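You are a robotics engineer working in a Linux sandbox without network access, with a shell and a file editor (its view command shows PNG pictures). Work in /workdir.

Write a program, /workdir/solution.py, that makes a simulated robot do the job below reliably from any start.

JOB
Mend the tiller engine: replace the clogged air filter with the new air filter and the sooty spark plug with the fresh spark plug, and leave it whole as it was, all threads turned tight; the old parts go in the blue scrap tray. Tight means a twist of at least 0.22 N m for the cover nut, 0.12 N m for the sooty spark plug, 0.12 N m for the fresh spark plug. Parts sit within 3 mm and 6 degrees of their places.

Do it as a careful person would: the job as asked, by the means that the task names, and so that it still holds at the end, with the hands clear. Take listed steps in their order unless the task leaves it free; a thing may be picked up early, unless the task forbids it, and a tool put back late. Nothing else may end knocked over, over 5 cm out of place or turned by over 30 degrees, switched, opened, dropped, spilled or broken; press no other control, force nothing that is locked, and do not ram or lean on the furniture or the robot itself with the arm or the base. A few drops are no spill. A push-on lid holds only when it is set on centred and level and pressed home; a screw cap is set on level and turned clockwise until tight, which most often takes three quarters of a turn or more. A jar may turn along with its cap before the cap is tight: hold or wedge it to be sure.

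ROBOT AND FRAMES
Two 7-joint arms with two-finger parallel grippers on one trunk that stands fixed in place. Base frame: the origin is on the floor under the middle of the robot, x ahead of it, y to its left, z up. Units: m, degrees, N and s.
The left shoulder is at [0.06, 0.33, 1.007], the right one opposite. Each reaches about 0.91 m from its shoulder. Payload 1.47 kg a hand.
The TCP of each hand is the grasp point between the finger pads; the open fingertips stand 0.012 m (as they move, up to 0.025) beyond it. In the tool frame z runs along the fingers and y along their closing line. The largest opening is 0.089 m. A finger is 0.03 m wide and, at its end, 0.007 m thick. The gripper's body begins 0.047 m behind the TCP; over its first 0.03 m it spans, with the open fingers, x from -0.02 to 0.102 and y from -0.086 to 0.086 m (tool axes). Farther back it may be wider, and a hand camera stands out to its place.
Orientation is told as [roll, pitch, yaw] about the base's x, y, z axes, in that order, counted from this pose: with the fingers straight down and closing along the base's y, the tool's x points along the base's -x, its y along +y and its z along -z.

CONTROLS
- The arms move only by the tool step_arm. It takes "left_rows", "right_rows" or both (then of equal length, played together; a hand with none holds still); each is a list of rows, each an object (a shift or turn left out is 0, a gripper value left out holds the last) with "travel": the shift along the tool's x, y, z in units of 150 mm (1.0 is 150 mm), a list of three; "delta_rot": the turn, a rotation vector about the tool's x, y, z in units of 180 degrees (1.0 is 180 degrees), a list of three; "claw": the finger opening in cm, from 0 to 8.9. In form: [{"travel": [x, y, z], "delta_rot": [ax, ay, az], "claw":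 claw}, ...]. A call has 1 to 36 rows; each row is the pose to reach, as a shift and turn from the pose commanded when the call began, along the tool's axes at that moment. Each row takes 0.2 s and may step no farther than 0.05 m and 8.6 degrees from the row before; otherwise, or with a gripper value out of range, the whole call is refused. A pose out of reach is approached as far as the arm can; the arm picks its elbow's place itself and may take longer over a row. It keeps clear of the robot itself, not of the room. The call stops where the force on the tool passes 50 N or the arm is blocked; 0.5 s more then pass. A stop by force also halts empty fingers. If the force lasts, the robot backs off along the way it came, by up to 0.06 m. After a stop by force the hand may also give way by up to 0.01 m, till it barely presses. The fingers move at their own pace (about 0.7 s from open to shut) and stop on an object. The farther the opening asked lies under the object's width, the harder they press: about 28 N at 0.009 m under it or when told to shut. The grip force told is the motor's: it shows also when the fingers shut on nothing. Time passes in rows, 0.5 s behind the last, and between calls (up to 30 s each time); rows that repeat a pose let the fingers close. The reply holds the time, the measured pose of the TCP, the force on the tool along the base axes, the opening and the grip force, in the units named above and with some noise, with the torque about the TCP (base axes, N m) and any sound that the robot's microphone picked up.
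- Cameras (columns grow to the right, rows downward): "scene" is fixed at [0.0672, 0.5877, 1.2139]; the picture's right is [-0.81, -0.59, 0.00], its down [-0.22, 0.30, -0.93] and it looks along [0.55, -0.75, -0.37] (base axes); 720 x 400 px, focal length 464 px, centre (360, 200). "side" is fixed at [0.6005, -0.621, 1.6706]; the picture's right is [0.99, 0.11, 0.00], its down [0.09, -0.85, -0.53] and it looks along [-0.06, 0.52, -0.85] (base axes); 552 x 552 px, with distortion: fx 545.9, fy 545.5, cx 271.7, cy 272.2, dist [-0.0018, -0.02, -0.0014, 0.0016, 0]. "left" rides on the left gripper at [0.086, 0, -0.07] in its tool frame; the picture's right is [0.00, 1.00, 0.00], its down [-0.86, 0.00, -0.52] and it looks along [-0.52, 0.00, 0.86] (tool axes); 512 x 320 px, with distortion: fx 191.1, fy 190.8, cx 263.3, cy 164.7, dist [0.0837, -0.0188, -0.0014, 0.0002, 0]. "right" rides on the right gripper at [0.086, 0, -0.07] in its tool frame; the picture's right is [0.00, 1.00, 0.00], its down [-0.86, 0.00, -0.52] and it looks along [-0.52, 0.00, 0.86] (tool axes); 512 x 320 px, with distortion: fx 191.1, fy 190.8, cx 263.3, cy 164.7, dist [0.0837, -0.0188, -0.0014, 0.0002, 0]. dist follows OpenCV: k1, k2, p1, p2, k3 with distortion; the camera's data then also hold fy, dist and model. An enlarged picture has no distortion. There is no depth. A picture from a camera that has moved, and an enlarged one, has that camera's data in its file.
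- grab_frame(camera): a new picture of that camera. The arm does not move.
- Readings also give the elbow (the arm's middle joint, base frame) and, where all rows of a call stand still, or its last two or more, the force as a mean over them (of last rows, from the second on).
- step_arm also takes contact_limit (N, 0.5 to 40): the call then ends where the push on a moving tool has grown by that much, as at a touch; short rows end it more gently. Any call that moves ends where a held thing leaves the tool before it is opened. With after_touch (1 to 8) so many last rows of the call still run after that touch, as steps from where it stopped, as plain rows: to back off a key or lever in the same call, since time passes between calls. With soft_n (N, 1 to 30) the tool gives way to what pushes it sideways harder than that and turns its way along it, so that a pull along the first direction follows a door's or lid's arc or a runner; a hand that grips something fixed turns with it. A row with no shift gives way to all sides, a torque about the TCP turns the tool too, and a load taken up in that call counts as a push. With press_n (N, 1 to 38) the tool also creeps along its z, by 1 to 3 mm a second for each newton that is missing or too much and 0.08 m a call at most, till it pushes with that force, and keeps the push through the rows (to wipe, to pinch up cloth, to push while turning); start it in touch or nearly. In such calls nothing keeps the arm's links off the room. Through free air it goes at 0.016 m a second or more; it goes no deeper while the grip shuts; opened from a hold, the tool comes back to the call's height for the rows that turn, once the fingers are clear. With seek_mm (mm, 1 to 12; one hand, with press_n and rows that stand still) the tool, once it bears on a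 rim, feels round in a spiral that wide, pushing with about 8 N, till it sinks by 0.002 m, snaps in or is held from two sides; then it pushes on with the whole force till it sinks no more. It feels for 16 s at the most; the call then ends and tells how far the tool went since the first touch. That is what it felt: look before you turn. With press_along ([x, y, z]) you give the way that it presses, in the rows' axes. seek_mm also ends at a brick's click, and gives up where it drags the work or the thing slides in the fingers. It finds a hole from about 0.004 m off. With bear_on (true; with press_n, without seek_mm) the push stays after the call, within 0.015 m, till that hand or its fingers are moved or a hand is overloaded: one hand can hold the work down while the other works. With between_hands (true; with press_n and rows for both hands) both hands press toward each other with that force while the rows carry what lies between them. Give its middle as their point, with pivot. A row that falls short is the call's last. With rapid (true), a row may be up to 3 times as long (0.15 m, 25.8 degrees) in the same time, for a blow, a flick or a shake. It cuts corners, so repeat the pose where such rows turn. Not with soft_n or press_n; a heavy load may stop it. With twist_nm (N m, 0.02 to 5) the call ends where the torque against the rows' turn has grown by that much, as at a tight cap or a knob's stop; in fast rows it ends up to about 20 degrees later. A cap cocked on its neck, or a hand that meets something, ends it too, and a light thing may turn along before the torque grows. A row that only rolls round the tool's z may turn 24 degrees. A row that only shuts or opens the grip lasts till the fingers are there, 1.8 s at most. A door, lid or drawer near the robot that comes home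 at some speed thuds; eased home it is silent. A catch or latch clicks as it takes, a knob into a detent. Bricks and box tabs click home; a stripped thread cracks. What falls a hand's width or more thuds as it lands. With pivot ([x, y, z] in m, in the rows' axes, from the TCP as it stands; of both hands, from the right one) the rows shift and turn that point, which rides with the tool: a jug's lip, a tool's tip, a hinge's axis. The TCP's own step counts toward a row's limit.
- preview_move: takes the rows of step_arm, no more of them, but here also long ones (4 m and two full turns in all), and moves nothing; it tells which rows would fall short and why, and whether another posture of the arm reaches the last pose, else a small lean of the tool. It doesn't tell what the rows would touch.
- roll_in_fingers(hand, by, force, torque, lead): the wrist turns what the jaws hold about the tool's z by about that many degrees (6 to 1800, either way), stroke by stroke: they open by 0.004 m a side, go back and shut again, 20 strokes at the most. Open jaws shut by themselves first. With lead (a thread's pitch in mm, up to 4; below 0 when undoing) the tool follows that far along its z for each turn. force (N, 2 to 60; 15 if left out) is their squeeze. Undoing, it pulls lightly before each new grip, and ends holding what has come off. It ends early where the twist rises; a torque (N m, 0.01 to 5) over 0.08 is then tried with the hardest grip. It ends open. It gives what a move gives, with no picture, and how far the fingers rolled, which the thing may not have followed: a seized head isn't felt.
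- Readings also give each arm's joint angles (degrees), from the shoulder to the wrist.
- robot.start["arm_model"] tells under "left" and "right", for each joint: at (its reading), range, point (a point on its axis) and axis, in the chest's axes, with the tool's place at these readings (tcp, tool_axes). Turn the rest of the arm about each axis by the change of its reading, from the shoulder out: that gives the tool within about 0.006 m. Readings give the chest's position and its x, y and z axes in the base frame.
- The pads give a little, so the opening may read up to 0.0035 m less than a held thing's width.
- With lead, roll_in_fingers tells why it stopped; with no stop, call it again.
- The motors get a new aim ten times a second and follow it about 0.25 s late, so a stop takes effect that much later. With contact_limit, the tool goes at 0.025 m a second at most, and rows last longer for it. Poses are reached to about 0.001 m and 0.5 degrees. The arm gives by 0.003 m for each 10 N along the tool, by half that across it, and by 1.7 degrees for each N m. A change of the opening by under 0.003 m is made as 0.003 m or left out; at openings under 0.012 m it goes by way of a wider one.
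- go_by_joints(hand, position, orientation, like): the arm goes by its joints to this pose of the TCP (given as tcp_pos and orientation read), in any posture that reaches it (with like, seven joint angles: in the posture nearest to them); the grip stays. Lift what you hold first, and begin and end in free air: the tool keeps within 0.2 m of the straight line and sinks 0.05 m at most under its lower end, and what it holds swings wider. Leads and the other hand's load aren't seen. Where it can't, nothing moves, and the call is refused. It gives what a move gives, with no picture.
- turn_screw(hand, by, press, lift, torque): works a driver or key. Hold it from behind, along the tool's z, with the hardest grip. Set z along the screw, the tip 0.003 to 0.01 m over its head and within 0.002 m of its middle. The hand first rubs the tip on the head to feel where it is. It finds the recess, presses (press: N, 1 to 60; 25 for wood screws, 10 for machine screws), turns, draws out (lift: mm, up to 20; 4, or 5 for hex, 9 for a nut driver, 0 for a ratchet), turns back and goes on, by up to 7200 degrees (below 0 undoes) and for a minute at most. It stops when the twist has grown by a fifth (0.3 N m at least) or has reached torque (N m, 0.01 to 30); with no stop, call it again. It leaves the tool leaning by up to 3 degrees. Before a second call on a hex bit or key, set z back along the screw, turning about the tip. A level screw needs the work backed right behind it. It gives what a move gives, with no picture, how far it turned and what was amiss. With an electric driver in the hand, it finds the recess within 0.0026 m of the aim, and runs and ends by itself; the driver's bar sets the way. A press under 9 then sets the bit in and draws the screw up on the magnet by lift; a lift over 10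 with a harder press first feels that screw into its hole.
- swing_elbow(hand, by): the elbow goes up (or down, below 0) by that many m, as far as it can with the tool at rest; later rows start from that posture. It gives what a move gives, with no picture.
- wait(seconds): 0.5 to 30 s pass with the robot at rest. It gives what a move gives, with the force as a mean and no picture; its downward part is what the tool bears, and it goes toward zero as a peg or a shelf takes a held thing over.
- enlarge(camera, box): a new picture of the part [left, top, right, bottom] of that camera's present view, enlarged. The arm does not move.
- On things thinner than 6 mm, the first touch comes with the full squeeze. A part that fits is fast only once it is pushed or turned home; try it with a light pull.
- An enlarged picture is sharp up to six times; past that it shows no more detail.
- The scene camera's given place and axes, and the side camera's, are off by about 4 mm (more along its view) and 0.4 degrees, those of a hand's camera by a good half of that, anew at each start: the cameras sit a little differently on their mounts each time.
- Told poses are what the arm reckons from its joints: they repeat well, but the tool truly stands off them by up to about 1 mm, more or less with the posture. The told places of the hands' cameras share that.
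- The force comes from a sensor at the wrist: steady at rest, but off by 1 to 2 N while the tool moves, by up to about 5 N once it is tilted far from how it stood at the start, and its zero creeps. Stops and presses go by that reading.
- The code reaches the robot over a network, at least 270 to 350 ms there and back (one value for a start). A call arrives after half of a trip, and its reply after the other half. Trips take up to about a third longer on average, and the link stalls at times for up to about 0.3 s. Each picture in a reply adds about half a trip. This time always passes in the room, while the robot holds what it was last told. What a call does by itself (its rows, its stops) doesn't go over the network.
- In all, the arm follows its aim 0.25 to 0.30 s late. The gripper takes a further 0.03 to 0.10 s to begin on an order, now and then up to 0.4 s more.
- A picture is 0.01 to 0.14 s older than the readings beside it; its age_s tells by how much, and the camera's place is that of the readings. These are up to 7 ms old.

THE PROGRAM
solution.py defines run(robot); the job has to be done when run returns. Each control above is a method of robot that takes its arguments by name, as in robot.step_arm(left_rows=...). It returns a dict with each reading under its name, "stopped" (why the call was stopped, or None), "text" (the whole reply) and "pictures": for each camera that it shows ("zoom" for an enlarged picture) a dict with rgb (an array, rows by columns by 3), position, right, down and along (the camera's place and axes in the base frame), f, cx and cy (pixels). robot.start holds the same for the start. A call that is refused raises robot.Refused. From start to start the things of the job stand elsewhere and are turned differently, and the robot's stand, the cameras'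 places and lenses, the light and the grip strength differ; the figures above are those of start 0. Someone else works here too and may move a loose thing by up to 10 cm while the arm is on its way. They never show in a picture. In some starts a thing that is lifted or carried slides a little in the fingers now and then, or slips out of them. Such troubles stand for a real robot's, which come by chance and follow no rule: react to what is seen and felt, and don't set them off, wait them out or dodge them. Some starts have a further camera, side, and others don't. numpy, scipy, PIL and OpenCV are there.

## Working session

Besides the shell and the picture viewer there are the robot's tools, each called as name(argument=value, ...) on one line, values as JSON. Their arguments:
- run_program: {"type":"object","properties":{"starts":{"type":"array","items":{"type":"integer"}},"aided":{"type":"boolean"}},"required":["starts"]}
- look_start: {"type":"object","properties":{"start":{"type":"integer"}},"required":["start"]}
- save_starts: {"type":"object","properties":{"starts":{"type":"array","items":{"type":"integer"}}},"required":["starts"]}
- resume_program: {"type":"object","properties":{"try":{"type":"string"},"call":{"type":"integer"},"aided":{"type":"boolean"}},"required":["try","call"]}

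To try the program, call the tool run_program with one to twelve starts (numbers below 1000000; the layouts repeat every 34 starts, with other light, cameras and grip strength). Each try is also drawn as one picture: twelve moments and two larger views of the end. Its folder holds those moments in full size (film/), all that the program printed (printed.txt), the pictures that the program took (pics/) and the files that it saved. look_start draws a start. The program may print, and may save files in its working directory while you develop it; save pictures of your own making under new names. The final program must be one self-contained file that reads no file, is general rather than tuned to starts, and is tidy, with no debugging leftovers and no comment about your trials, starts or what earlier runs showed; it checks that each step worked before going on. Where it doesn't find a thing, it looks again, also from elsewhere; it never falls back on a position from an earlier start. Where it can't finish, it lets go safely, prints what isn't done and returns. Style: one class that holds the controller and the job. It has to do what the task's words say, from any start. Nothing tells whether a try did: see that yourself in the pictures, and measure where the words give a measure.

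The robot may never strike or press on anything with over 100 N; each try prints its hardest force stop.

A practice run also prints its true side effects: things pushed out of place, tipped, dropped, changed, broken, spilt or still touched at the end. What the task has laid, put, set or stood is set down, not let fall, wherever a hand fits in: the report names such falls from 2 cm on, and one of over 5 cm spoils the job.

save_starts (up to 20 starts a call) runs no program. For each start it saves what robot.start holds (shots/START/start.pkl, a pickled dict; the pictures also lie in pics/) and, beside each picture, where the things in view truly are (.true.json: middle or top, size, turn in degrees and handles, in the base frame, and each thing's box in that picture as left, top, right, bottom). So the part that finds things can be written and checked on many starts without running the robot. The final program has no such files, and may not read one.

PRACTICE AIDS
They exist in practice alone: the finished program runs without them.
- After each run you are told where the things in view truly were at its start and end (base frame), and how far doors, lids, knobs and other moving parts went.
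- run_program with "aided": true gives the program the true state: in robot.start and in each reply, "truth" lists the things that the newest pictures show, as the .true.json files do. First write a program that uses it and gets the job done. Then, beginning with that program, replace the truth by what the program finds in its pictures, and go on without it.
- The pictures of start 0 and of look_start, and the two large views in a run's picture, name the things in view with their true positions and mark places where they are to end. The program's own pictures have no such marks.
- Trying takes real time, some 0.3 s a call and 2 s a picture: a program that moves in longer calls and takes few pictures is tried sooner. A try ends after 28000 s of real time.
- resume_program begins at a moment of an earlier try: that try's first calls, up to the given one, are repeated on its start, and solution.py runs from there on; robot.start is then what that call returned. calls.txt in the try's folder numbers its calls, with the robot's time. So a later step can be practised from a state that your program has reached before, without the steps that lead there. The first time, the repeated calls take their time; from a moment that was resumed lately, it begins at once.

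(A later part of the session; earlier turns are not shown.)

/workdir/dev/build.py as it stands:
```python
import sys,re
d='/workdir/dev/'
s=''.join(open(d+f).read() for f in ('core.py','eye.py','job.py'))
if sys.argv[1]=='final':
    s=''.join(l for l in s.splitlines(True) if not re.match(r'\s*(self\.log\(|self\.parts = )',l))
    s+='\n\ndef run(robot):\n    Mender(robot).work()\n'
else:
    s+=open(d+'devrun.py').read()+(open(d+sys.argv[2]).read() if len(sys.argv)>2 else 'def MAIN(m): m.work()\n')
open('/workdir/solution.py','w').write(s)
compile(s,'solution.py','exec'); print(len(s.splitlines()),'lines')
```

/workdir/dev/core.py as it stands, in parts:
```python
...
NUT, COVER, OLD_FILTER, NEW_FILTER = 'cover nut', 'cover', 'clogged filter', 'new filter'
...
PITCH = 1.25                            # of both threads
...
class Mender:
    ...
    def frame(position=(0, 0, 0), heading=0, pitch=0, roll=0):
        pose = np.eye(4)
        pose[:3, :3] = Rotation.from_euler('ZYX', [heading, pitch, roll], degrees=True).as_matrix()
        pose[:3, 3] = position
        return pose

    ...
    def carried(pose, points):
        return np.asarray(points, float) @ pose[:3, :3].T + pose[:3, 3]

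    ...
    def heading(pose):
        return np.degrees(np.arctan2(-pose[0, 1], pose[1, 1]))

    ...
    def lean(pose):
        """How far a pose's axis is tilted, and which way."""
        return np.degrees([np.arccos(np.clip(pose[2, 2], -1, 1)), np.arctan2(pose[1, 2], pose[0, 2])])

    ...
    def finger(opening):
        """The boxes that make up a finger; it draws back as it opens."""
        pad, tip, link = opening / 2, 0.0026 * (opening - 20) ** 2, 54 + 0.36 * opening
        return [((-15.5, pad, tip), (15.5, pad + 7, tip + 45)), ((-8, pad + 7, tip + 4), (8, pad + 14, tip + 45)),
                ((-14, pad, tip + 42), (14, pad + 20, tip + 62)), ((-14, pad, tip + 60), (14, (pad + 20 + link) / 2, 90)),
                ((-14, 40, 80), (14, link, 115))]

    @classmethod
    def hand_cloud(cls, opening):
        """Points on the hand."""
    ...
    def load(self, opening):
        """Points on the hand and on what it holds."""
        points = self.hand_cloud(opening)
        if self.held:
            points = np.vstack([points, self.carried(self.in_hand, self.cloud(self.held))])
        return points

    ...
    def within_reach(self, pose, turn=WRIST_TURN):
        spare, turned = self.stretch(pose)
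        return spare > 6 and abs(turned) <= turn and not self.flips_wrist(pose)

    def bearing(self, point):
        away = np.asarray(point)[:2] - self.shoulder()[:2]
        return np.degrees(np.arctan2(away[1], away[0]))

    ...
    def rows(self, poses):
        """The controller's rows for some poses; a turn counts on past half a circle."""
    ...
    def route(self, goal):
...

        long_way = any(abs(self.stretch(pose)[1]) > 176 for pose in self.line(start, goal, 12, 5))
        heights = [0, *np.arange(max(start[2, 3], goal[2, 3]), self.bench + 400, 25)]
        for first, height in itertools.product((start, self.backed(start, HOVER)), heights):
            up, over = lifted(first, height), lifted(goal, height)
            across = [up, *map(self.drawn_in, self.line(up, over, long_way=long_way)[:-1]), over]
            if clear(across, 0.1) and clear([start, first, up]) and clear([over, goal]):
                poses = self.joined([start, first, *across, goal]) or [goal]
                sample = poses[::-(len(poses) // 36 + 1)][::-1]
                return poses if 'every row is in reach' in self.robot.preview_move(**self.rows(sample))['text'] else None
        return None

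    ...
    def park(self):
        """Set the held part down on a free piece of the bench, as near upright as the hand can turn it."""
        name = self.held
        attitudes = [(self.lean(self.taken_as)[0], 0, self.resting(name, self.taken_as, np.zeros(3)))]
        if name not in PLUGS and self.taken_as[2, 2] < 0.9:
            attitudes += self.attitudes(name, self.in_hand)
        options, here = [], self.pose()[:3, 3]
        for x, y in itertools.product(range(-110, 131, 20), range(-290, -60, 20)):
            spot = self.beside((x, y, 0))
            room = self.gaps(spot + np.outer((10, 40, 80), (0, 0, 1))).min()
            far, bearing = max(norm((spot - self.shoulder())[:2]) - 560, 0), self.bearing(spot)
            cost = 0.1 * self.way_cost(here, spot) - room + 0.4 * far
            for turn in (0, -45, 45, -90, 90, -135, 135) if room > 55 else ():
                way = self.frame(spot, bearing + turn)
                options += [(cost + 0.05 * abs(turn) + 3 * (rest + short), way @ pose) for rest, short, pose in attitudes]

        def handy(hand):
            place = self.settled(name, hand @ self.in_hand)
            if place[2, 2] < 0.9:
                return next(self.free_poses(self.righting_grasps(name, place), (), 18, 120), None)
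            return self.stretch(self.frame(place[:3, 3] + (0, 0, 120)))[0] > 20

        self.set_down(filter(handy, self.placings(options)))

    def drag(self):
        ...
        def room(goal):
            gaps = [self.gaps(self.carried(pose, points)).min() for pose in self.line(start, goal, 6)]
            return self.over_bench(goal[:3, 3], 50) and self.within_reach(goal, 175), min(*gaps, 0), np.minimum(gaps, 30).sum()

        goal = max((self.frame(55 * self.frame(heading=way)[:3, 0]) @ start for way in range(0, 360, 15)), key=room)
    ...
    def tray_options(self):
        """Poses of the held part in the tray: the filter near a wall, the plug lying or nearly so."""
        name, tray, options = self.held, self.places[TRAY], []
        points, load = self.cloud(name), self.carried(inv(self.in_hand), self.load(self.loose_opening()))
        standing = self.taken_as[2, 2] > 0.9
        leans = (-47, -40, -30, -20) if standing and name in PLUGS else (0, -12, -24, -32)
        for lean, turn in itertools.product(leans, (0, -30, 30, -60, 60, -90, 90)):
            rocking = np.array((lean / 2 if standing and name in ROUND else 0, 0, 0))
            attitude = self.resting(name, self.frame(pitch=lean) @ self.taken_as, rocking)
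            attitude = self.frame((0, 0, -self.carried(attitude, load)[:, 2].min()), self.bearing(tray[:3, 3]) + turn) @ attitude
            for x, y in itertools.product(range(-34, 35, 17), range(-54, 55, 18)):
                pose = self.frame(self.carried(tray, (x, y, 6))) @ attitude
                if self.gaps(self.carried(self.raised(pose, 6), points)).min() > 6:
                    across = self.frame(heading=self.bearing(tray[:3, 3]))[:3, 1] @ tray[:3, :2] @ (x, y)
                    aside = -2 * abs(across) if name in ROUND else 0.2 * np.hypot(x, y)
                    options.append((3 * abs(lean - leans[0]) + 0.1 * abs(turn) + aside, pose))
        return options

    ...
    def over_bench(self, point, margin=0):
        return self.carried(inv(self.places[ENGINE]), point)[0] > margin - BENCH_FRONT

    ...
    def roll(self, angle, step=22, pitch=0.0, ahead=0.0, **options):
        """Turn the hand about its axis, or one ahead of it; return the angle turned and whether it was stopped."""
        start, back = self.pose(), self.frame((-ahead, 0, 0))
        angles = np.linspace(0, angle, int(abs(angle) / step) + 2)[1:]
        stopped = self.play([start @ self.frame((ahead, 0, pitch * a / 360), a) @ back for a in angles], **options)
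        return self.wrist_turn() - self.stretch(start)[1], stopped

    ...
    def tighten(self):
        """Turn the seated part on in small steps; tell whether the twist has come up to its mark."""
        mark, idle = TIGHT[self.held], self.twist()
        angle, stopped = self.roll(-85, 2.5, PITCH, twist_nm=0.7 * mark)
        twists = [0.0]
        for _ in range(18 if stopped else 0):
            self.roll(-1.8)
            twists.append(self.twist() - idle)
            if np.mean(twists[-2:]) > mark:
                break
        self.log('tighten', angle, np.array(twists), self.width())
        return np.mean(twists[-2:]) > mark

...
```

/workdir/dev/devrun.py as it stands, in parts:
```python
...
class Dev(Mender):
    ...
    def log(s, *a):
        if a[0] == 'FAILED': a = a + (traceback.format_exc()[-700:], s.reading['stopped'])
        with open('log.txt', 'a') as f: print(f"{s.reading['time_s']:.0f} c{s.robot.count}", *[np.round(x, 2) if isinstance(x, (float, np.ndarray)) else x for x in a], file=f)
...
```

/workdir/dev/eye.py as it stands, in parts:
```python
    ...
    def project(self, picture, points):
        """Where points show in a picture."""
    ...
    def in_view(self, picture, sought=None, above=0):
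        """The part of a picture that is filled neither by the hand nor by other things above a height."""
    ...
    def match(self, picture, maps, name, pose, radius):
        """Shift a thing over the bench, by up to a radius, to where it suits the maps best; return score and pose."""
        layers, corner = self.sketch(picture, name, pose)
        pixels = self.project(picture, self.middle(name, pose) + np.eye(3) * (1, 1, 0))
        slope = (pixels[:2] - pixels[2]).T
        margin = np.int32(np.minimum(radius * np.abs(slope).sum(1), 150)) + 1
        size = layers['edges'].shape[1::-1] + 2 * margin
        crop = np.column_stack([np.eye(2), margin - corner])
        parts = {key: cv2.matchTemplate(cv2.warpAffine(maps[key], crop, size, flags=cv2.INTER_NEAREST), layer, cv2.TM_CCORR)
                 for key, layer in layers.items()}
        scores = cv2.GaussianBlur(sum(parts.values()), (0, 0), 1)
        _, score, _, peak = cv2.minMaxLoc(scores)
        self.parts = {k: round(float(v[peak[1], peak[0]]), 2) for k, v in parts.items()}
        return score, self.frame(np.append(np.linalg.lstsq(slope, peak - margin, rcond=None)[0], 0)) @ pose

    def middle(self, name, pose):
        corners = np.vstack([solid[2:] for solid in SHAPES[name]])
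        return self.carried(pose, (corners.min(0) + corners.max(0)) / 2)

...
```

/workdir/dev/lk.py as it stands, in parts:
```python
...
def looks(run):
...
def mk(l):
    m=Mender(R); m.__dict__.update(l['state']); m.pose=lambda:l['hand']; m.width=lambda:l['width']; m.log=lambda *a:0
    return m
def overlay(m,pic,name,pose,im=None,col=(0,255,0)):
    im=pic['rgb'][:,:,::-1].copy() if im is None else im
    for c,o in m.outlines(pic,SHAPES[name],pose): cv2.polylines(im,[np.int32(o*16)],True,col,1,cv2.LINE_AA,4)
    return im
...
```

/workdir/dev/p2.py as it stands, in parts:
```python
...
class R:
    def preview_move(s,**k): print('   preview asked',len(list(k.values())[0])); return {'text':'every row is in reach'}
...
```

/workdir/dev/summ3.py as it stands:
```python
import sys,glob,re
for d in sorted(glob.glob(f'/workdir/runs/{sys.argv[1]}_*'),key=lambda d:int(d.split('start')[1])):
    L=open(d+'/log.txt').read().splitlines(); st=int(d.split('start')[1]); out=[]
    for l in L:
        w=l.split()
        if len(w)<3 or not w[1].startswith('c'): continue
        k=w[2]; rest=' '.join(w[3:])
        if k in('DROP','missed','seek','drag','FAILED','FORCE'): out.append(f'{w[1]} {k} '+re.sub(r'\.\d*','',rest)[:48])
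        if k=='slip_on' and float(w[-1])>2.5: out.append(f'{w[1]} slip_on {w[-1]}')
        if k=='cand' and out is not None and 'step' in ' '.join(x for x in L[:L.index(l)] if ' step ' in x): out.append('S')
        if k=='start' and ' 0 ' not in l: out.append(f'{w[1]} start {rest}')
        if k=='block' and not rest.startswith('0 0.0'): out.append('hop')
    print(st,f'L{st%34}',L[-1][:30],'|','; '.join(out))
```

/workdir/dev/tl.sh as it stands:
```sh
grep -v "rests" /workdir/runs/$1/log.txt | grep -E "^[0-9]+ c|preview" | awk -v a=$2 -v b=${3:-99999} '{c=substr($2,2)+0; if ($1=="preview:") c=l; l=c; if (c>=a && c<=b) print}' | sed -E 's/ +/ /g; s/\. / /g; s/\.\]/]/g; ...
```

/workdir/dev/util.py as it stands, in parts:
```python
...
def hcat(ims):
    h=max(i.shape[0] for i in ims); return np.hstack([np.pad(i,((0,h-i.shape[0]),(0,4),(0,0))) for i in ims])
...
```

```bash
cd /workdir/dev; python - <<'E'
c=open('core.py').read(); e=open('eye.py').read()
def rep(s,a,b):
    assert s.count(a)==1,(s.count(a),a); return s.replace(a,b)
c=rep(c,'''        return [((-15.5, pad, tip), (15.5, pad + 7, tip + 45)), ((-8, pad + 7, tip + 4), (8, pad + 14, tip + 45)),
                ((-14, pad, tip + 42), (14, pad + 20, tip + 62)), ((-14, pad, tip + 60), (14, (pad + 20 + link) / 2, 90)),
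                ((-14, 40, 80), (14, link, 115))]
''','''        return [((-15.5, pad, tip), (15.5, pad + 7, tip + 45)),
                ((-8, pad + 7, tip + 4), (8, pad + 14, tip + 45)),
                ((-14, pad, tip + 42), (14, pad + 20, tip + 62)),
                ((-14, pad, tip + 60), (14, (pad + 20 + link) / 2, 90)),
                ((-14, 40, 80), (14, link, 115))]
''')
c=rep(c,'''                sample = poses[::-(len(poses) // 36 + 1)][::-1]
                return poses if 'every row is in reach' in self.robot.preview_move(**self.rows(sample))['text'] else None
''','''                preview = self.robot.preview_move(**self.rows(poses[::-(len(poses) // 36 + 1)][::-1]))
                return poses if 'every row is in reach' in preview['text'] else None
''')
c=rep(c,'''                options += [(cost + 0.05 * abs(turn) + 3 * (rest + short), way @ pose) for rest, short, pose in attitudes]
''','''                options += [(cost + 0.05 * abs(turn) + 3 * (rest + short), way @ pose)
                            for rest, short, pose in attitudes]
''')
c=rep(c,'''            return self.over_bench(goal[:3, 3], 50) and self.within_reach(goal, 175), min(*gaps, 0), np.minimum(gaps, 30).sum()
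''','''            possible = self.over_bench(goal[:3, 3], 50) and self.within_reach(goal, 175)
            return possible, min(*gaps, 0), np.minimum(gaps, 30).sum()
''')
c=rep(c,'''        standing = self.taken_as[2, 2] > 0.9
        leans =''','''        standing, bearing = self.taken_as[2, 2] > 0.9, self.bearing(tray[:3, 3])
        leans =''')
c=rep(c,"self.carried(attitude, load)[:, 2].min()), self.bearing(tray[:3, 3]) + turn)","self.carried(attitude, load)[:, 2].min()), bearing + turn)")
c=rep(c,"self.frame(heading=self.bearing(tray[:3, 3]))[:3, 1]","self.frame(heading=bearing)[:3, 1]")
c=rep(c,"        angle, stopped = self.roll(-85, 2.5, PITCH, twist_nm=0.7 * mark)\n","        _, stopped = self.roll(-85, 2.5, PITCH, twist_nm=0.7 * mark)\n")
c=rep(c,"self.log('tighten', angle, np.array","self.log('tighten', np.array")
e=rep(e,'''        parts = {key: cv2.matchTemplate(cv2.warpAffine(maps[key], crop, size, flags=cv2.INTER_NEAREST), layer, cv2.TM_CCORR)
                 for key, layer in layers.items()}
        scores = cv2.GaussianBlur(sum(parts.values()), (0, 0), 1)
        _, score, _, peak = cv2.minMaxLoc(scores)
        self.parts = {k: round(float(v[peak[1], peak[0]]), 2) for k, v in parts.items()}
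''','''        windows = {key: cv2.warpAffine(maps[key], crop, size, flags=cv2.INTER_NEAREST) for key in layers}
        scores = sum(cv2.matchTemplate(windows[key], layer, cv2.TM_CCORR) for key, layer in layers.items())
        _, score, _, peak = cv2.minMaxLoc(cv2.GaussianBlur(scores, (0, 0), 1))
''')
open('core.py','w').write(c); open('eye.py','w').write(e)
E
python build.py final; awk 'length>120' ../solution.py | wc -l; python build.py dev
```

```text
1419 lines
0
1488 lines
```

run_program(starts=[116,117,118,119,120,121,122,123,124,125,126,127])

```text
start 116: the program ran to its end; ended at 963 s after 549 calls; force stops 0; side effects: none; picture: runs/035_start116/film.png
truly, at the start (base frame, m): new air filter middle [0.711, -0.16, 0.764], turned -54.0 degrees; air cleaner cover middle [0.6, -0.032, 0.865], turned -90.0 degrees; fresh spark plug middle [0.524, -0.209, 0.749], turned -157.0 degrees; cover nut middle [0.6, -0.032, 0.909], turned -90.0 degrees; sooty spark plug middle [0.6, 0.088, 0.895], turned -90.0 degrees; blue scrap tray top [0.61, 0.32, 0.744], turned -90.0 degrees
truly, at the end (base frame, m): new air filter middle [0.6, -0.033, 0.856], turned -40.0 degrees; air cleaner cover middle [0.601, -0.032, 0.865], turned -90.0 degrees; fresh spark plug middle [0.6, 0.088, 0.895], turned -46.0 degrees; cover nut middle [0.6, -0.032, 0.909], turned -104.0 degrees; clogged air filter middle [0.644, 0.267, 0.768], turned -100.0 degrees; sooty spark plug middle [0.587, 0.316, 0.753], turned 125.0 degrees; blue scrap tray top [0.61, 0.32, 0.744], turned -90.0 degrees; scrap tray middle [0.61, 0.32, 0.755], turned -90.0 degrees; leaflet middle [0.896, 0.033, 0.873], turned -90.0 degrees
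The engine is mended.

start 117: the program ran to its end; ended at 932 s after 519 calls; force stops 0; side effects: none; picture: runs/035_start117/film.png
truly, at the start (base frame, m): new air filter middle [0.733, -0.224, 0.764], turned -171.0 degrees; air cleaner cover middle [0.6, -0.132, 0.865], turned -90.0 degrees; fresh spark plug middle [0.699, -0.31, 0.749], turned -160.0 degrees; cover nut middle [0.6, -0.132, 0.909], turned -90.0 degrees; sooty spark plug middle [0.6, -0.012, 0.895], turned -90.0 degrees; blue scrap tray top [0.61, 0.22, 0.744], turned -90.0 degrees
truly, at the end (base frame, m): new air filter middle [0.601, -0.132, 0.856], turned -158.0 degrees; air cleaner cover middle [0.599, -0.133, 0.865], turned -90.0 degrees; fresh spark plug middle [0.6, -0.012, 0.895], turned -59.0 degrees; cover nut middle [0.6, -0.132, 0.909], turned -110.0 degrees; clogged air filter middle [0.642, 0.162, 0.768], turned -59.0 degrees; sooty spark plug middle [0.584, 0.214, 0.753], turned 120.0 degrees; blue scrap tray top [0.61, 0.22, 0.744], turned -90.0 degrees; scrap tray middle [0.61, 0.22, 0.755], turned -90.0 degrees; leaflet middle [0.864, 0.077, 0.873], turned -106.0 degrees
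The engine is mended.

start 118: the program ran to its end; ended at 970 s after 542 calls; force stops 0; side effects: none; picture: runs/035_start118/film.png
truly, at the start (base frame, m): new air filter middle [0.621, -0.276, 0.764], turned 94.0 degrees; air cleaner cover middle [0.6, -0.032, 0.865], turned -90.0 degrees; fresh spark plug middle [0.468, -0.1, 0.749], turned 18.0 degrees; cover nut middle [0.6, -0.032, 0.909], turned -90.0 degrees; sooty spark plug middle [0.6, 0.088, 0.895], turned -90.0 degrees; blue scrap tray top [0.61, 0.32, 0.744], turned -90.0 degrees
truly, at the end (base frame, m): new air filter middle [0.6, -0.032, 0.856], turned 117.0 degrees; air cleaner cover middle [0.599, -0.032, 0.865], turned -90.0 degrees; fresh spark plug middle [0.6, 0.088, 0.895], turned -52.0 degrees; cover nut middle [0.6, -0.032, 0.909], turned -101.0 degrees; clogged air filter middle [0.642, 0.263, 0.768], turned -101.0 degrees; sooty spark plug middle [0.591, 0.304, 0.753], turned -80.0 degrees; blue scrap tray top [0.61, 0.32, 0.744], turned -90.0 degrees; leaflet middle [0.845, 0.109, 0.873], turned -85.0 degrees; scrap tray middle [0.61, 0.32, 0.755], turned -90.0 degrees
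The engine is mended.

start 119: the program ran to its end; ended at 975 s after 520 calls; force stops 0; side effects: none; picture: runs/035_start119/film.png
truly, at the start (base frame, m): new air filter middle [0.462, -0.052, 0.764], turned 173.0 degrees; air cleaner cover middle [0.6, -0.082, 0.865], turned -90.0 degrees; fresh spark plug middle [0.699, -0.204, 0.749], turned -95.0 degrees; cover nut middle [0.6, -0.082, 0.909], turned -90.0 degrees; sooty spark plug middle [0.6, 0.038, 0.895], turned -90.0 degrees; blue scrap tray top [0.61, 0.27, 0.744], turned -90.0 degrees
truly, at the end (base frame, m): new air filter middle [0.6, -0.083, 0.856], turned 163.0 degrees; air cleaner cover middle [0.6, -0.083, 0.865], turned -89.0 degrees; fresh spark plug middle [0.6, 0.038, 0.895], turned 124.0 degrees; cover nut middle [0.6, -0.082, 0.909], turned -96.0 degrees; clogged air filter middle [0.646, 0.218, 0.768], turned -86.0 degrees; sooty spark plug middle [0.589, 0.26, 0.753], turned -90.0 degrees; blue scrap tray top [0.61, 0.27, 0.744], turned -90.0 degrees; scrap tray middle [0.61, 0.27, 0.755], turned -90.0 degrees
The engine is mended.

start 120: the program ran to its end; ended at 1023 s after 551 calls; force stops 0; side effects: none; picture: runs/035_start120/film.png
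truly, at the start (base frame, m): new air filter middle [0.486, -0.061, 0.764], turned -45.0 degrees; air cleaner cover middle [0.6, -0.032, 0.865], turned -90.0 degrees; fresh spark plug middle [0.679, -0.264, 0.749], turned -65.0 degrees; cover nut middle [0.6, -0.032, 0.909], turned -90.0 degrees; sooty spark plug middle [0.6, 0.088, 0.895], turned -90.0 degrees; blue scrap tray top [0.61, 0.32, 0.744], turned -90.0 degrees
truly, at the end (base frame, m): new air filter middle [0.601, -0.032, 0.856], turned -49.0 degrees; air cleaner cover middle [0.6, -0.032, 0.865], turned -89.0 degrees; fresh spark plug middle [0.6, 0.088, 0.895], turned -52.0 degrees; cover nut middle [0.6, -0.032, 0.909], turned -97.0 degrees; clogged air filter middle [0.644, 0.269, 0.768], turned -100.0 degrees; sooty spark plug middle [0.587, 0.318, 0.753], turned 124.0 degrees; blue scrap tray top [0.61, 0.32, 0.744], turned -90.0 degrees; scrap tray middle [0.61, 0.32, 0.755], turned -90.0 degrees; leaflet middle [0.88, 0.155, 0.873], turned -90.0 degrees
The engine is mended.

start 121: the program ran to its end; ended at 1337 s after 787 calls; force stops 0; side effects: none; picture: runs/035_start121/film.png
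truly, at the start (base frame, m): new air filter middle [0.484, -0.171, 0.764], turned 123.0 degrees; air cleaner cover middle [0.6, -0.132, 0.865], turned -90.0 degrees; fresh spark plug middle [0.64, -0.223, 0.749], turned 138.0 degrees; cover nut middle [0.6, -0.132, 0.909], turned -90.0 degrees; sooty spark plug middle [0.6, -0.012, 0.895], turned -90.0 degrees; blue scrap tray top [0.61, 0.22, 0.744], turned -90.0 degrees
truly, at the end (base frame, m): new air filter middle [0.601, -0.131, 0.856], turned 122.0 degrees; air cleaner cover middle [0.599, -0.133, 0.865], turned -89.0 degrees; fresh spark plug middle [0.6, -0.012, 0.895], turned 120.0 degrees; cover nut middle [0.6, -0.132, 0.909], turned -106.0 degrees; clogged air filter middle [0.644, 0.159, 0.768], turned -59.0 degrees; sooty spark plug middle [0.588, 0.213, 0.753], turned 119.0 degrees; blue scrap tray top [0.61, 0.22, 0.744], turned -90.0 degrees; scrap tray middle [0.61, 0.22, 0.755], turned -90.0 degrees
The engine is mended.

start 122: the program ran to its end; ended at 1029 s after 567 calls; force stops 0; side effects: none; picture: runs/035_start122/film.png
truly, at the start (base frame, m): new air filter middle [0.569, -0.447, 0.764], turned -48.0 degrees; air cleaner cover middle [0.6, -0.182, 0.865], turned -90.0 degrees; fresh spark plug middle [0.687, -0.382, 0.749], turned 164.0 degrees; cover nut middle [0.6, -0.182, 0.909], turned -90.0 degrees; sooty spark plug middle [0.6, -0.062, 0.895], turned -90.0 degrees; blue scrap tray top [0.61, 0.17, 0.744], turned -90.0 degrees
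truly, at the end (base frame, m): new air filter middle [0.6, -0.182, 0.856], turned -20.0 degrees; air cleaner cover middle [0.601, -0.183, 0.865], turned -9.0 degrees; fresh spark plug middle [0.6, -0.062, 0.895], turned -63.0 degrees; cover nut middle [0.6, -0.182, 0.909], turned 69.0 degrees; clogged air filter middle [0.57, 0.222, 0.768], turned -60.0 degrees; sooty spark plug middle [0.586, 0.143, 0.753], turned -96.0 degrees; blue scrap tray top [0.61, 0.17, 0.744], turned -90.0 degrees; scrap tray middle [0.61, 0.17, 0.755], turned -90.0 degrees; leaflet middle [0.868, 0.047, 0.873], turned -72.0 degrees
The engine is mended.

start 123: the program ran to its end; ended at 760 s after 344 calls; force stops 0; side effects: none; picture: runs/035_start123/film.png
truly, at the start (base frame, m): new air filter middle [0.757, -0.249, 0.764], turned 121.0 degrees; air cleaner cover middle [0.6, -0.132, 0.865], turned -90.0 degrees; fresh spark plug middle [0.486, -0.098, 0.749], turned -7.0 degrees; cover nut middle [0.6, -0.132, 0.909], turned -90.0 degrees; sooty spark plug middle [0.6, -0.012, 0.895], turned -90.0 degrees; blue scrap tray top [0.61, 0.22, 0.744], turned -90.0 degrees
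truly, at the end (base frame, m): new air filter middle [0.6, -0.132, 0.856], turned 123.0 degrees; air cleaner cover middle [0.6, -0.133, 0.866], turned -89.0 degrees; fresh spark plug middle [0.486, -0.098, 0.749], turned -7.0 degrees; cover nut middle [0.626, -0.366, 0.747], turned -171.0 degrees; clogged air filter middle [0.642, 0.163, 0.768], turned -95.0 degrees; sooty spark plug middle [0.6, -0.012, 0.895], turned -90.0 degrees; blue scrap tray top [0.61, 0.22, 0.744], turned -90.0 degrees; scrap tray middle [0.61, 0.22, 0.755], turned -90.0 degrees
Stopped: the cover nut is never where it was seen.
Not done: fit the cover nut.
Not done: scrap the sooty plug.
Not done: fit the fresh plug.

start 124: the program ran to its end; ended at 1247 s after 757 calls; force stops 0; side effects: none; picture: runs/035_start124/film.png
truly, at the start (base frame, m): new air filter middle [0.735, -0.273, 0.764], turned 58.0 degrees; air cleaner cover middle [0.6, -0.132, 0.865], turned -90.0 degrees; fresh spark plug middle [0.513, -0.213, 0.749], turned 159.0 degrees; cover nut middle [0.6, -0.132, 0.909], turned -90.0 degrees; sooty spark plug middle [0.6, -0.012, 0.895], turned -90.0 degrees; blue scrap tray top [0.61, 0.22, 0.744], turned -90.0 degrees
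truly, at the end (base frame, m): new air filter middle [0.601, -0.132, 0.856], turned 74.0 degrees; air cleaner cover middle [0.601, -0.132, 0.865], turned -22.0 degrees; fresh spark plug middle [0.6, -0.012, 0.895], turned 121.0 degrees; cover nut middle [0.6, -0.132, 0.909], turned -107.0 degrees; clogged air filter middle [0.64, 0.161, 0.768], turned -92.0 degrees; sooty spark plug middle [0.586, 0.205, 0.753], turned -87.0 degrees; blue scrap tray top [0.61, 0.22, 0.744], turned -90.0 degrees; scrap tray middle [0.61, 0.22, 0.755], turned -90.0 degrees
The engine is mended.

start 125: the program ran to its end; ended at 1078 s after 555 calls; force stops 0; side effects: none; picture: runs/035_start125/film.png
truly, at the start (base frame, m): new air filter middle [0.576, -0.302, 0.764], turned -143.0 degrees; air cleaner cover middle [0.6, -0.082, 0.865], turned -90.0 degrees; fresh spark plug middle [0.623, -0.221, 0.749], turned -135.0 degrees; cover nut middle [0.6, -0.082, 0.909], turned -90.0 degrees; sooty spark plug middle [0.6, 0.038, 0.895], turned -90.0 degrees; blue scrap tray top [0.61, 0.27, 0.744], turned -90.0 degrees
truly, at the end (base frame, m): new air filter middle [0.6, -0.082, 0.856], turned -121.0 degrees; air cleaner cover middle [0.599, -0.083, 0.865], turned -90.0 degrees; fresh spark plug middle [0.6, 0.038, 0.895], turned -56.0 degrees; cover nut middle [0.6, -0.082, 0.909], turned -107.0 degrees; clogged air filter middle [0.643, 0.216, 0.768], turned -87.0 degrees; sooty spark plug middle [0.588, 0.256, 0.753], turned -94.0 degrees; blue scrap tray top [0.61, 0.27, 0.744], turned -90.0 degrees; scrap tray middle [0.61, 0.27, 0.755], turned -90.0 degrees; leaflet middle [0.913, 0.017, 0.873], turned -75.0 degrees
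The engine is mended.

start 126: the program ran to its end; ended at 909 s after 522 calls; force stops 0; side effects: none; picture: runs/035_start126/film.png
truly, at the start (base frame, m): new air filter middle [0.748, -0.121, 0.764], turned 168.0 degrees; air cleaner cover middle [0.6, -0.032, 0.865], turned -90.0 degrees; fresh spark plug middle [0.691, -0.23, 0.749], turned 66.0 degrees; cover nut middle [0.6, -0.032, 0.909], turned -90.0 degrees; sooty spark plug middle [0.6, 0.088, 0.895], turned -90.0 degrees; blue scrap tray top [0.61, 0.32, 0.744], turned -90.0 degrees
truly, at the end (base frame, m): new air filter middle [0.6, -0.032, 0.856], turned -177.0 degrees; air cleaner cover middle [0.599, -0.032, 0.865], turned -91.0 degrees; fresh spark plug middle [0.6, 0.088, 0.895], turned -53.0 degrees; cover nut middle [0.6, -0.032, 0.909], turned -98.0 degrees; clogged air filter middle [0.628, 0.258, 0.768], turned -100.0 degrees; sooty spark plug middle [0.58, 0.311, 0.753], turned -59.0 degrees; blue scrap tray top [0.61, 0.32, 0.744], turned -90.0 degrees; scrap tray middle [0.61, 0.32, 0.755], turned -90.0 degrees; leaflet middle [0.885, 0.181, 0.873], turned -83.0 degrees
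The engine is mended.

start 127: the program ran to its end; ended at 1019 s after 553 calls; force stops 0; side effects: none; picture: runs/035_start127/film.png
truly, at the start (base frame, m): new air filter middle [0.708, -0.34, 0.764], turned 107.0 degrees; air cleaner cover middle [0.6, -0.182, 0.865], turned -90.0 degrees; fresh spark plug middle [0.585, -0.294, 0.749], turned 12.0 degrees; cover nut middle [0.6, -0.182, 0.909], turned -90.0 degrees; sooty spark plug middle [0.6, -0.062, 0.895], turned -90.0 degrees; blue scrap tray top [0.61, 0.17, 0.744], turned -90.0 degrees
truly, at the end (base frame, m): new air filter middle [0.601, -0.182, 0.856], turned 123.0 degrees; air cleaner cover middle [0.6, -0.182, 0.865], turned -90.0 degrees; fresh spark plug middle [0.6, -0.062, 0.895], turned -4.0 degrees; cover nut middle [0.6, -0.182, 0.909], turned -104.0 degrees; clogged air filter middle [0.574, 0.221, 0.768], turned 93.0 degrees; sooty spark plug middle [0.612, 0.147, 0.753], turned -63.0 degrees; blue scrap tray top [0.61, 0.17, 0.744], turned -90.0 degrees; scrap tray middle [0.61, 0.17, 0.755], turned -90.0 degrees
The engine is mended.
```

```bash
cd /workdir; sed -i "s/if k in('DROP'/if k=='FORCE' and 'held thing' in rest: continue\n        if k in('DROP'/" dev/summ3.py; python dev/summ3.py 035; echo; sh dev/tl.sh 035_start123 250 700 40
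```

```text
116 L14 963 c549 END | c218 slip_on 27.4; c219 seek new filter -0; hop; hop
117 L15 932 c519 END | c152 DROP cover nut [ 615 -388 755]; S
118 L16 970 c542 END | hop; hop; hop; hop; hop
119 L17 974 c520 END | c214 slip_on 5.2; c215 seek cover 4; c216 slip_on 4.5; c217 seek cover 4; c218 slip_on 4.1; c426 DROP fresh plug [ 649 -243 858]; S
120 L18 1023 c551 END | c222 slip_on 19.21; c223 seek cover -0; S; S; S; S; S; S; S
121 L19 1336 c787 END | c146 DROP cover [ 600 -132 903 ]; S; c228 slip_on 3.9; c229 seek cover 3; c230 slip_on 3.41; c430 DROP fresh plug [ 594 -343 792]; S; hop; hop; c492 DROP fresh plug [503 -67 909 ]; S; hop; hop; hop; hop; hop; hop; hop; hop; hop; hop; hop; hop; hop; hop; hop; hop; hop; hop; hop; hop; hop; hop; hop; hop; hop; hop; hop; hop; hop; hop; hop; hop; hop; hop; hop
122 L20 1029 c567 END | c223 missed cover True 59 [ 0 -0 -0 ]; S; c284 DROP cover nut [ 656 -285 829 ]; S; hop; hop; hop; hop; hop
123 L21 760 c344 END | c146 DROP cover nut [ 612 -402 784]; S; c182 DROP clogged filter [ 585 -223 829 ]; S; c229 slip_on 15.7; c230 seek new filter 14; c231 slip_on 14.7; c232 seek new filter 14; c233 slip_on 14.51; c234 seek new filter 14; c235 slip_on 14.5; c236 seek new filter 13; c278 slip_on 6.41; c279 seek cover 6; c280 slip_on 6.21; c281 seek cover 5; c282 slip_on 5.41; S; S; S; S; S; S; S; c342 FAILED the cover nut is never where it was seen line 13
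124 L22 1246 c757 END | c187 DROP clogged filter [ 581 -223 830 ]; S; c232 slip_on 27.6; c233 seek new filter 0; c249 DROP cover [ 562 -348 780 ]; S; hop; hop; c508 DROP fresh plug [ 513 -172 854 ]; S; hop; hop; hop; hop; hop; hop; hop; hop; hop; hop; hop; hop; hop; hop; hop; hop; hop; hop; hop; hop; hop; hop; hop; hop; hop; hop; hop; hop
125 L23 1078 c555 END | c228 slip_on 8.5; c229 seek cover -0; S; S; S; S; S; S; S; hop
126 L24 909 c522 END | hop; hop
127 L25 1019 c553 END | c169 DROP clogged filter [ 476 -252 780 ]; S; c187 DROP clogged filter [471 -34 854 ]; S; c432 drag [ 53 -14 0 ] (True, 0, npfloat64(147)) 64; c446 DROP fresh plug [ 615 -279 865]; S

c252 shut 54.9
c253 low new filter [ 56 -100 0] 0
c259 slip_on new filter 0.3
c263 see new filter 2.22 at [ 600 -132 855] h 91 shift 0.9
c263 step 4 cover
c267 see cover 2.35 at [ 514 -423 773] h 64 shift 0.4
c273 shut 42.5
c274 low cover [ 56 -100 0] 0
c278 slip_on cover 6.41
c279 seek cover 6.22
c280 slip_on cover 6.21
c281 seek cover 5.71
c282 slip_on cover 5.41
c286 see cover 1.25 at [ 600 -133 865] h 91 shift 0.5
c286 step 5 cover nut
c290 see cover nut 0.0 at [ 571 -317 746] h [122 135] shift 72.1
c293 cand cover nut [1.45, 0.23, 0.21, 0.21]
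c294 see cover nut 2.26 at [ 624 -364 746] h [122 99] shift 0.5
c298 see cover nut 0.0 at [ 570 -316 746] h [122 135] shift 72.8
c301 cand cover nut [1.39, 0.22, 0.22, 0.2]
c302 see cover nut 2.2 at [ 624 -365 746] h [122 99] shift 0.3
c306 see cover nut 0.0 at [ 570 -316 746] h [122 135] shift 72.5
c309 cand cover nut [1.37, 0.22, 0.2, 0.2]
c310 see cover nut 2.23 at [ 624 -365 746] h [122 99] shift 0.0
c314 see cover nut 0.0 at [ 570 -316 746] h [122 135] shift 72.4
c317 cand cover nut [1.36, 0.24, 0.22, 0.19]
c318 see cover nut 2.22 at [ 624 -364 746] h [122 99] shift 0.3
c322 see cover nut 0.0 at [ 570 -316 746] h [122 135] shift 72.5
c325 cand cover nut [1.42, 0.24, 0.22, 0.21]
c326 see cover nut 2.22 at [ 624 -364 746] h [122 100] shift 0.3
c330 see cover nut 0.0 at [ 569 -316 746] h [122 135] shift 73.3
c333 cand cover nut [1.38, 0.25, 0.2, 0.18]
c334 see cover nut 2.23 at [ 624 -365 746] h [122 100] shift 0.5
c338 see cover nut 0.0 at [ 569 -316 746] h [122 135] shift 73.5
c341 cand cover nut [1.38, 0.23, 0.23, 0.22]
c342 see cover nut 2.22 at [ 624 -365 746] h [122 99] shift 0.0
c342 FAILED the cover nut is never where it was seen line 1392, in attempt
c344 END
```

```bash
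cd /workdir; sh dev/tl.sh 035_start124 440 760 200 | grep -v "shut 2[01]\.\|block -\?[0-9] -\?[0-9.]* [01]\.[0-9]*$" | head -50; echo; grep -E "^[0-9]+ c[0-9]+ block" runs/035_start124/log.txt | cut -d' ' -f4- | tr '\n' ';'; echo;  grep -E "^[0-9]+ c[0-9]+ block" runs/035_start121/log.txt | cut -d' ' -f4- | tr '\n' ';'; echo; for s in 116 118 122 126 125; do grep -E "^[0-9]+ c[0-9]+ block" runs/035_start$s/log.txt | cut -d' ' -f4- | tr '\n' ';'; echo; done
```

```text
c440 see block 1.68 at [ 548 -270 752] h 0 shift 1.8
c444 see fresh plug 1.09 at [ 511 -214 749] h [98 68] shift 0.8
c451 shut 12.9
c460 see fresh plug 1.15 at [ 493 -396 749] h [98 80] shift 1.7
c468 shut 12.9
c472 level [ -2 35 -24 126 92 93 -159] [0.2661, -0.358, 1.2201]
c478 block 0 0.0 -0.93
c485 block -1 1.73 -1.05
c492 block -1 -1.73 8.27
c496 back [ 36 12 -30 119 7 51 -65] [0.1591, -0.291, 1.285]
c500 see fresh plug 0.59 at [ 551 -269 787] h 162 shift 3.0
c507 low fresh plug [-118 53 0] 75
c508 FORCE 1 stopped in row 13 (right hand): the held thing left the tool; the commanded pose is now the measured one ['heard: thud'] [] ['screw_in', 
c508 DROP fresh plug [ 513.44 -172.29 854.5 ]
c512 cand fresh plug [0.94, 0.58, 0.46, 0.44]
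c513 see fresh plug 0.96 at [ 491 -248 749] h [ 98 -130] shift 16.5
c514 see fresh plug 0.98 at [ 490 -248 749] h [ 98 -130] shift 2.1
c515 see fresh plug 0.07 at [ 442 -604 749] h [ 98 -88] shift 1.3
c516 see fresh plug 0.4 at [408 -30 749] h [98 93] shift 17.9
c520 see block 1.68 at [ 548 -270 752] h 0 shift 0.4
c524 see fresh plug 1.15 at [ 491 -250 749] h [ 98 -130] shift 1.7
c535 shut 12.9
c539 level [ -13 33 -12 126 88 86 -158] [0.2541, -0.386, 1.2261]
c541 block 0 0.0 -0.61
c545 block -1 1.73 -0.74
c550 block -1 -1.73 -0.39
c557 block 1 1.73 -0.69
c560 block 1 -1.73 -0.75
c565 block -2 0.0 -0.35
c569 block 2 0.0 -0.55
c575 block 0 3.46 -0.75
c582 block 0 -3.46 -0.62
c589 block -3 1.73 -0.54
c593 block -3 -1.73 -0.39
c597 block 3 1.73 -0.79
c604 block 3 -1.73 -0.78
c608 block -2 3.46 -0.54
c615 block -2 -3.46 -0.71
c618 block 2 3.46 -0.52
c623 block 2 -3.46 -0.84
c629 block -4 0.0 -0.3
c636 block 4 0.0 -0.89
c642 block -1 5.19 -0.79
c645 block 1 5.19 -0.69
c650 block -1 -5.19 -0.69
c654 block 1 -5.19 -0.79
c658 block -4 3.46 -0.79
c665 block -4 -3.46 -0.78
c672 block 4 3.46 -0.68
c679 block 4 -3.46 -0.51

0 0.0 -0.93;-1 1.73 -1.05;-1 -1.73 8.27;0 0.0 -0.61;-1 1.73 -0.74;-1 -1.73 -0.39;1 1.73 -0.69;1 -1.73 -0.75;-2 0.0 -0.35;2 0.0 -0.55;0 3.46 -0.75;0 -3.46 -0.62;-3 1.73 -0.54;-3 -1.73 -0.39;3 1.73 -0.79;3 -1.73 -0.78;-2 3.46 -0.54;-2 -3.46 -0.71;2 3.46 -0.52;2 -3.46 -0.84;-4 0.0 -0.3;4 0.0 -0.89;-1 5.19 -0.79;1 5.19 -0.69;-1 -5.19 -0.69;1 -5.19 -0.79;-4 3.46 -0.79;-4 -3.46 -0.78;4 3.46 -0.68;4 -3.46 -0.51;-5 1.73 -0.77;-5 -1.73 8.31;
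0 0.0 0.76;-1 1.73 -2.96;-1 -1.73 6.41;0 0.0 0.65;-1 1.73 0.74;-1 -1.73 0.75;1 1.73 0.49;1 -1.73 0.67;-2 0.0 1.01;2 0.0 0.71;0 3.46 0.66;0 -3.46 0.55;-3 1.73 0.81;-3 -1.73 1.0;3 1.73 0.54;3 -1.73 0.59;-2 3.46 0.66;-2 -3.46 0.77;2 3.46 0.17;2 -3.46 0.57;-4 0.0 1.21;4 0.0 0.41;-1 5.19 0.61;1 5.19 0.51;-1 -5.19 0.32;1 -5.19 0.32;-4 3.46 0.47;-4 -3.46 0.75;4 3.46 0.4;4 -3.46 0.34;-5 1.73 0.87;-5 -1.73 1.37;5 1.73 0.37;5 -1.73 0.31;-3 5.19 0.41;-3 -5.19 0.55;3 5.19 0.26;3 -5.19 0.37;-6 0.0 9.47;
0 0.0 2.8;-1 1.73 0.83;-1 -1.73 10.46;
0 0.0 0.08;-1 1.73 0.12;-1 -1.73 -0.1;1 1.73 -0.08;1 -1.73 -0.28;-2 0.0 9.68;
0 0.0 1.67;-1 1.73 1.79;-1 -1.73 2.01;1 1.73 1.83;1 -1.73 1.66;-2 0.0 11.4;
0 0.0 -1.26;-1 1.73 -1.06;-1 -1.73 7.94;
0 0.0 0.85;-1 1.73 8.52;
```

```bash
cd /workdir; sh dev/tl.sh 035_start121 480 540 22; echo; sh dev/tl.sh 035_start120 400 480 60 | grep -v "shut 2[01]\." | head -44
```

```text
c480 back [ 33 12 -27 118 7 51 -64] [0.162, -0.2922, 1.284]
c484 see fresh plug 0.46 at [ 552 -269 787] h 164 shift 2.9
c488 shut 21.3
c489 low fresh plug [-119 52 0] 75
c492 FORCE 1 stopped in row 5 (right hand): the held thing left the tool; the commanded pose is now the measured one ['heard: thud'] [] ['screw_in', '
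c492 DROP fresh plug [503.08 -67.26 909.8 ]
c496 cand fresh plug [0.8, 0.52, 0.49, 0.44]
c497 see fresh plug 1.02 at [417 -38 749] h [ 98 136] shift 9.5
c498 see fresh plug 0.13 at [ 440 -602 749] h [ 98 -90] shift 4.4
c499 see fresh plug 0.43 at [694 -59 772] h 26 shift 7.5
c500 see fresh plug 0.42 at [411 39 749] h [98 93] shift 11.7
c504 see block 1.5 at [ 549 -271 752] h 0 shift 2.0
c508 see fresh plug 1.13 at [417 -36 749] h [ 98 137] shift 2.0
c513 shut 12.8
c517 level [ -18 32 -7 126 88 84 -159] [0.249, -0.397, 1.227]
c520 block 0 0.0 0.65
c523 block -1 1.73 0.74
c526 block -1 -1.73 0.75
c533 block 1 1.73 0.49
c540 block 1 -1.73 0.67

c434 free sooty plug 2078.51 [599.85 87.86]
c438 see tray 1.22 at [611 319 754] h 0 shift 2.2
c445 see sooty plug 1.62 at [588 319 749] h [ 98 -159] shift 19.5
c445 step 7 fresh plug
c449 see block 2.1 at [ 550 -170 752] h 0 shift 0.3
c453 see fresh plug 1.18 at [ 682 -263 749] h [ 98 -155] shift 1.8
c465 shut 12.9
c469 level [ -9 34 -2 122 87 82 -156] [0.2661, -0.366, 1.219]
c473 block 0 0.0 11.57
c477 back [ 27 14 -10 114 3 52 -62] [0.173, -0.282, 1.278]
```

```bash
cd /workdir/dev; python - <<'E'
from lk import *
L=looks('035_start123')
l=[l for l in L if l['call']==290][0]; m=mk(l); m.reading={'chest position':[0,0,1.007]}
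full=load(l['full']); pic=load(l['file'])
print(m.lean(l['hand']).round(), m.heading(l['hand']), l['width'], (inv(l['hand'])@l['guess'])[:3,3], m.project(full,m.middle(NUT,l['guess'])))
a=overlay(m,full,NUT,l['guess']); v=m.in_view(full,NUT,m.middle(NUT,l['guess'])[2]); a[v==0]=a[v==0]*0.6+np.array([0,0,80])
print({k:v[:3,3].round() for k,v in m.places.items()})
cv2.imwrite('m1.png',hcat([a,pic['rgb'][:,:,::-1]]))
E
cd ..; for s in 120 125; do sh dev/tl.sh 035_start$s 0 700 300 | grep -B3 -A45 -m1 "step 3\|xxxx" >/dev/null; done; awk '/ step 0 /{f=1} f' runs/035_start120/log.txt | grep -v rests | grep -B3 -A3 " cand " | sed -E 's/ +/ /g; s/^[0-9]+ //' | cut -c1-110 | head -30
```

```text
[30. 99.] 98.60030245235426 52.1 [ -5.92052141   2.0281614  -53.70486181] [257.76557726 158.77119837]
{'engine': array([ 600., -132.,  739.]), 'sooty plug': array([598., -12., 862.]), 'leaflet': array([ 881., -142.,  741.]), 'tray': array([609., 217., 739.]), 'block': array([ 548., -269.,  739.]), 'fresh plug': array([489., -64., 753.]), 'cover nut': array([ 626., -373.,  752.]), 'clogged filter': array([641., 162., 739.]), 'new filter': array([ 600., -133.,  831.]), 'cover': array([ 600., -133.,  831.])}
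c223 seek cover -0.39
c224 slip_on cover -0.39
c228 see cover 0.87 at [600. -32. 865.] h 90 shift 0.0
c231 cand cover [0.73, 0.62, 0.59, 0.54]
c232 see cover 1.16 at [600. -31. 865.] h 90 shift 0.8
c233 see cover 0.42 at [666. 54. 775.] h [ 90. -56.] shift 20.3
c234 see cover 0.61 at [610. -33. 778.] h [133. 148.] shift 28.1
c235 see cover 0.45 at [632. -37. 775.] h [90. 7.] shift 28.1
c236 see cover 0.43 at [650. 22. 775.] h [ 90. -130.] shift 6.2
c239 cand cover [0.7, 0.63, 0.45, 0.39]
c240 see cover 1.0 at [602. -31. 865.] h 90 shift 2.5
c241 see cover 0.63 at [683. 35. 775.] h [ 90. 180.] shift 17.0
c242 see cover 0.49 at [638. 14. 775.] h [90. -2.] shift 4.8
c245 cand cover [0.92, 0.84, 0.82, 0.63]
c246 see cover 0.84 at [599. -32. 865.] h 90 shift 0.8
c247 see cover 0.84 at [705. 67. 775.] h [ 90. 179.] shift 8.8
c248 see cover 0.84 at [668. 248. 775.] h [90. 1.] shift 15.3
c249 see cover 0.94 at [721. 72. 775.] h [90. -2.] shift 35.9
c250 see cover 1.25 at [382. -33. 775.] h [90. 92.] shift 33.8
c253 cand cover [0.96, 0.51, 0.35, 0.34]
c254 see cover 1.11 at [602. -32. 865.] h 90 shift 2.1
c255 see cover 0.66 at [650. -80. 778.] h [133. -8.] shift 4.0
c256 see cover 0.39 at [627. 38. 775.] h [ 90. -38.] shift 5.3
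c259 cand cover [0.64, 0.56, 0.5, 0.48]
c260 see cover 0.0 at [596. -19. 865.] h 90 shift 13.3
c261 see cover 0.51 at [655. 246. 775.] h [ 90. -91.] shift 20.5
c262 see cover 0.58 at [678. 142. 775.] h [ 90. -177.] shift 6.0
c263 see cover 0.38 at [676. 132. 775.] h [ 90. 177.] shift 39.5
c264 see cover 0.43 at [578. 160. 775.] h [90. 89.] shift 12.6
c267 cand cover [1.06, 0.8, 0.79, 0.77]
```

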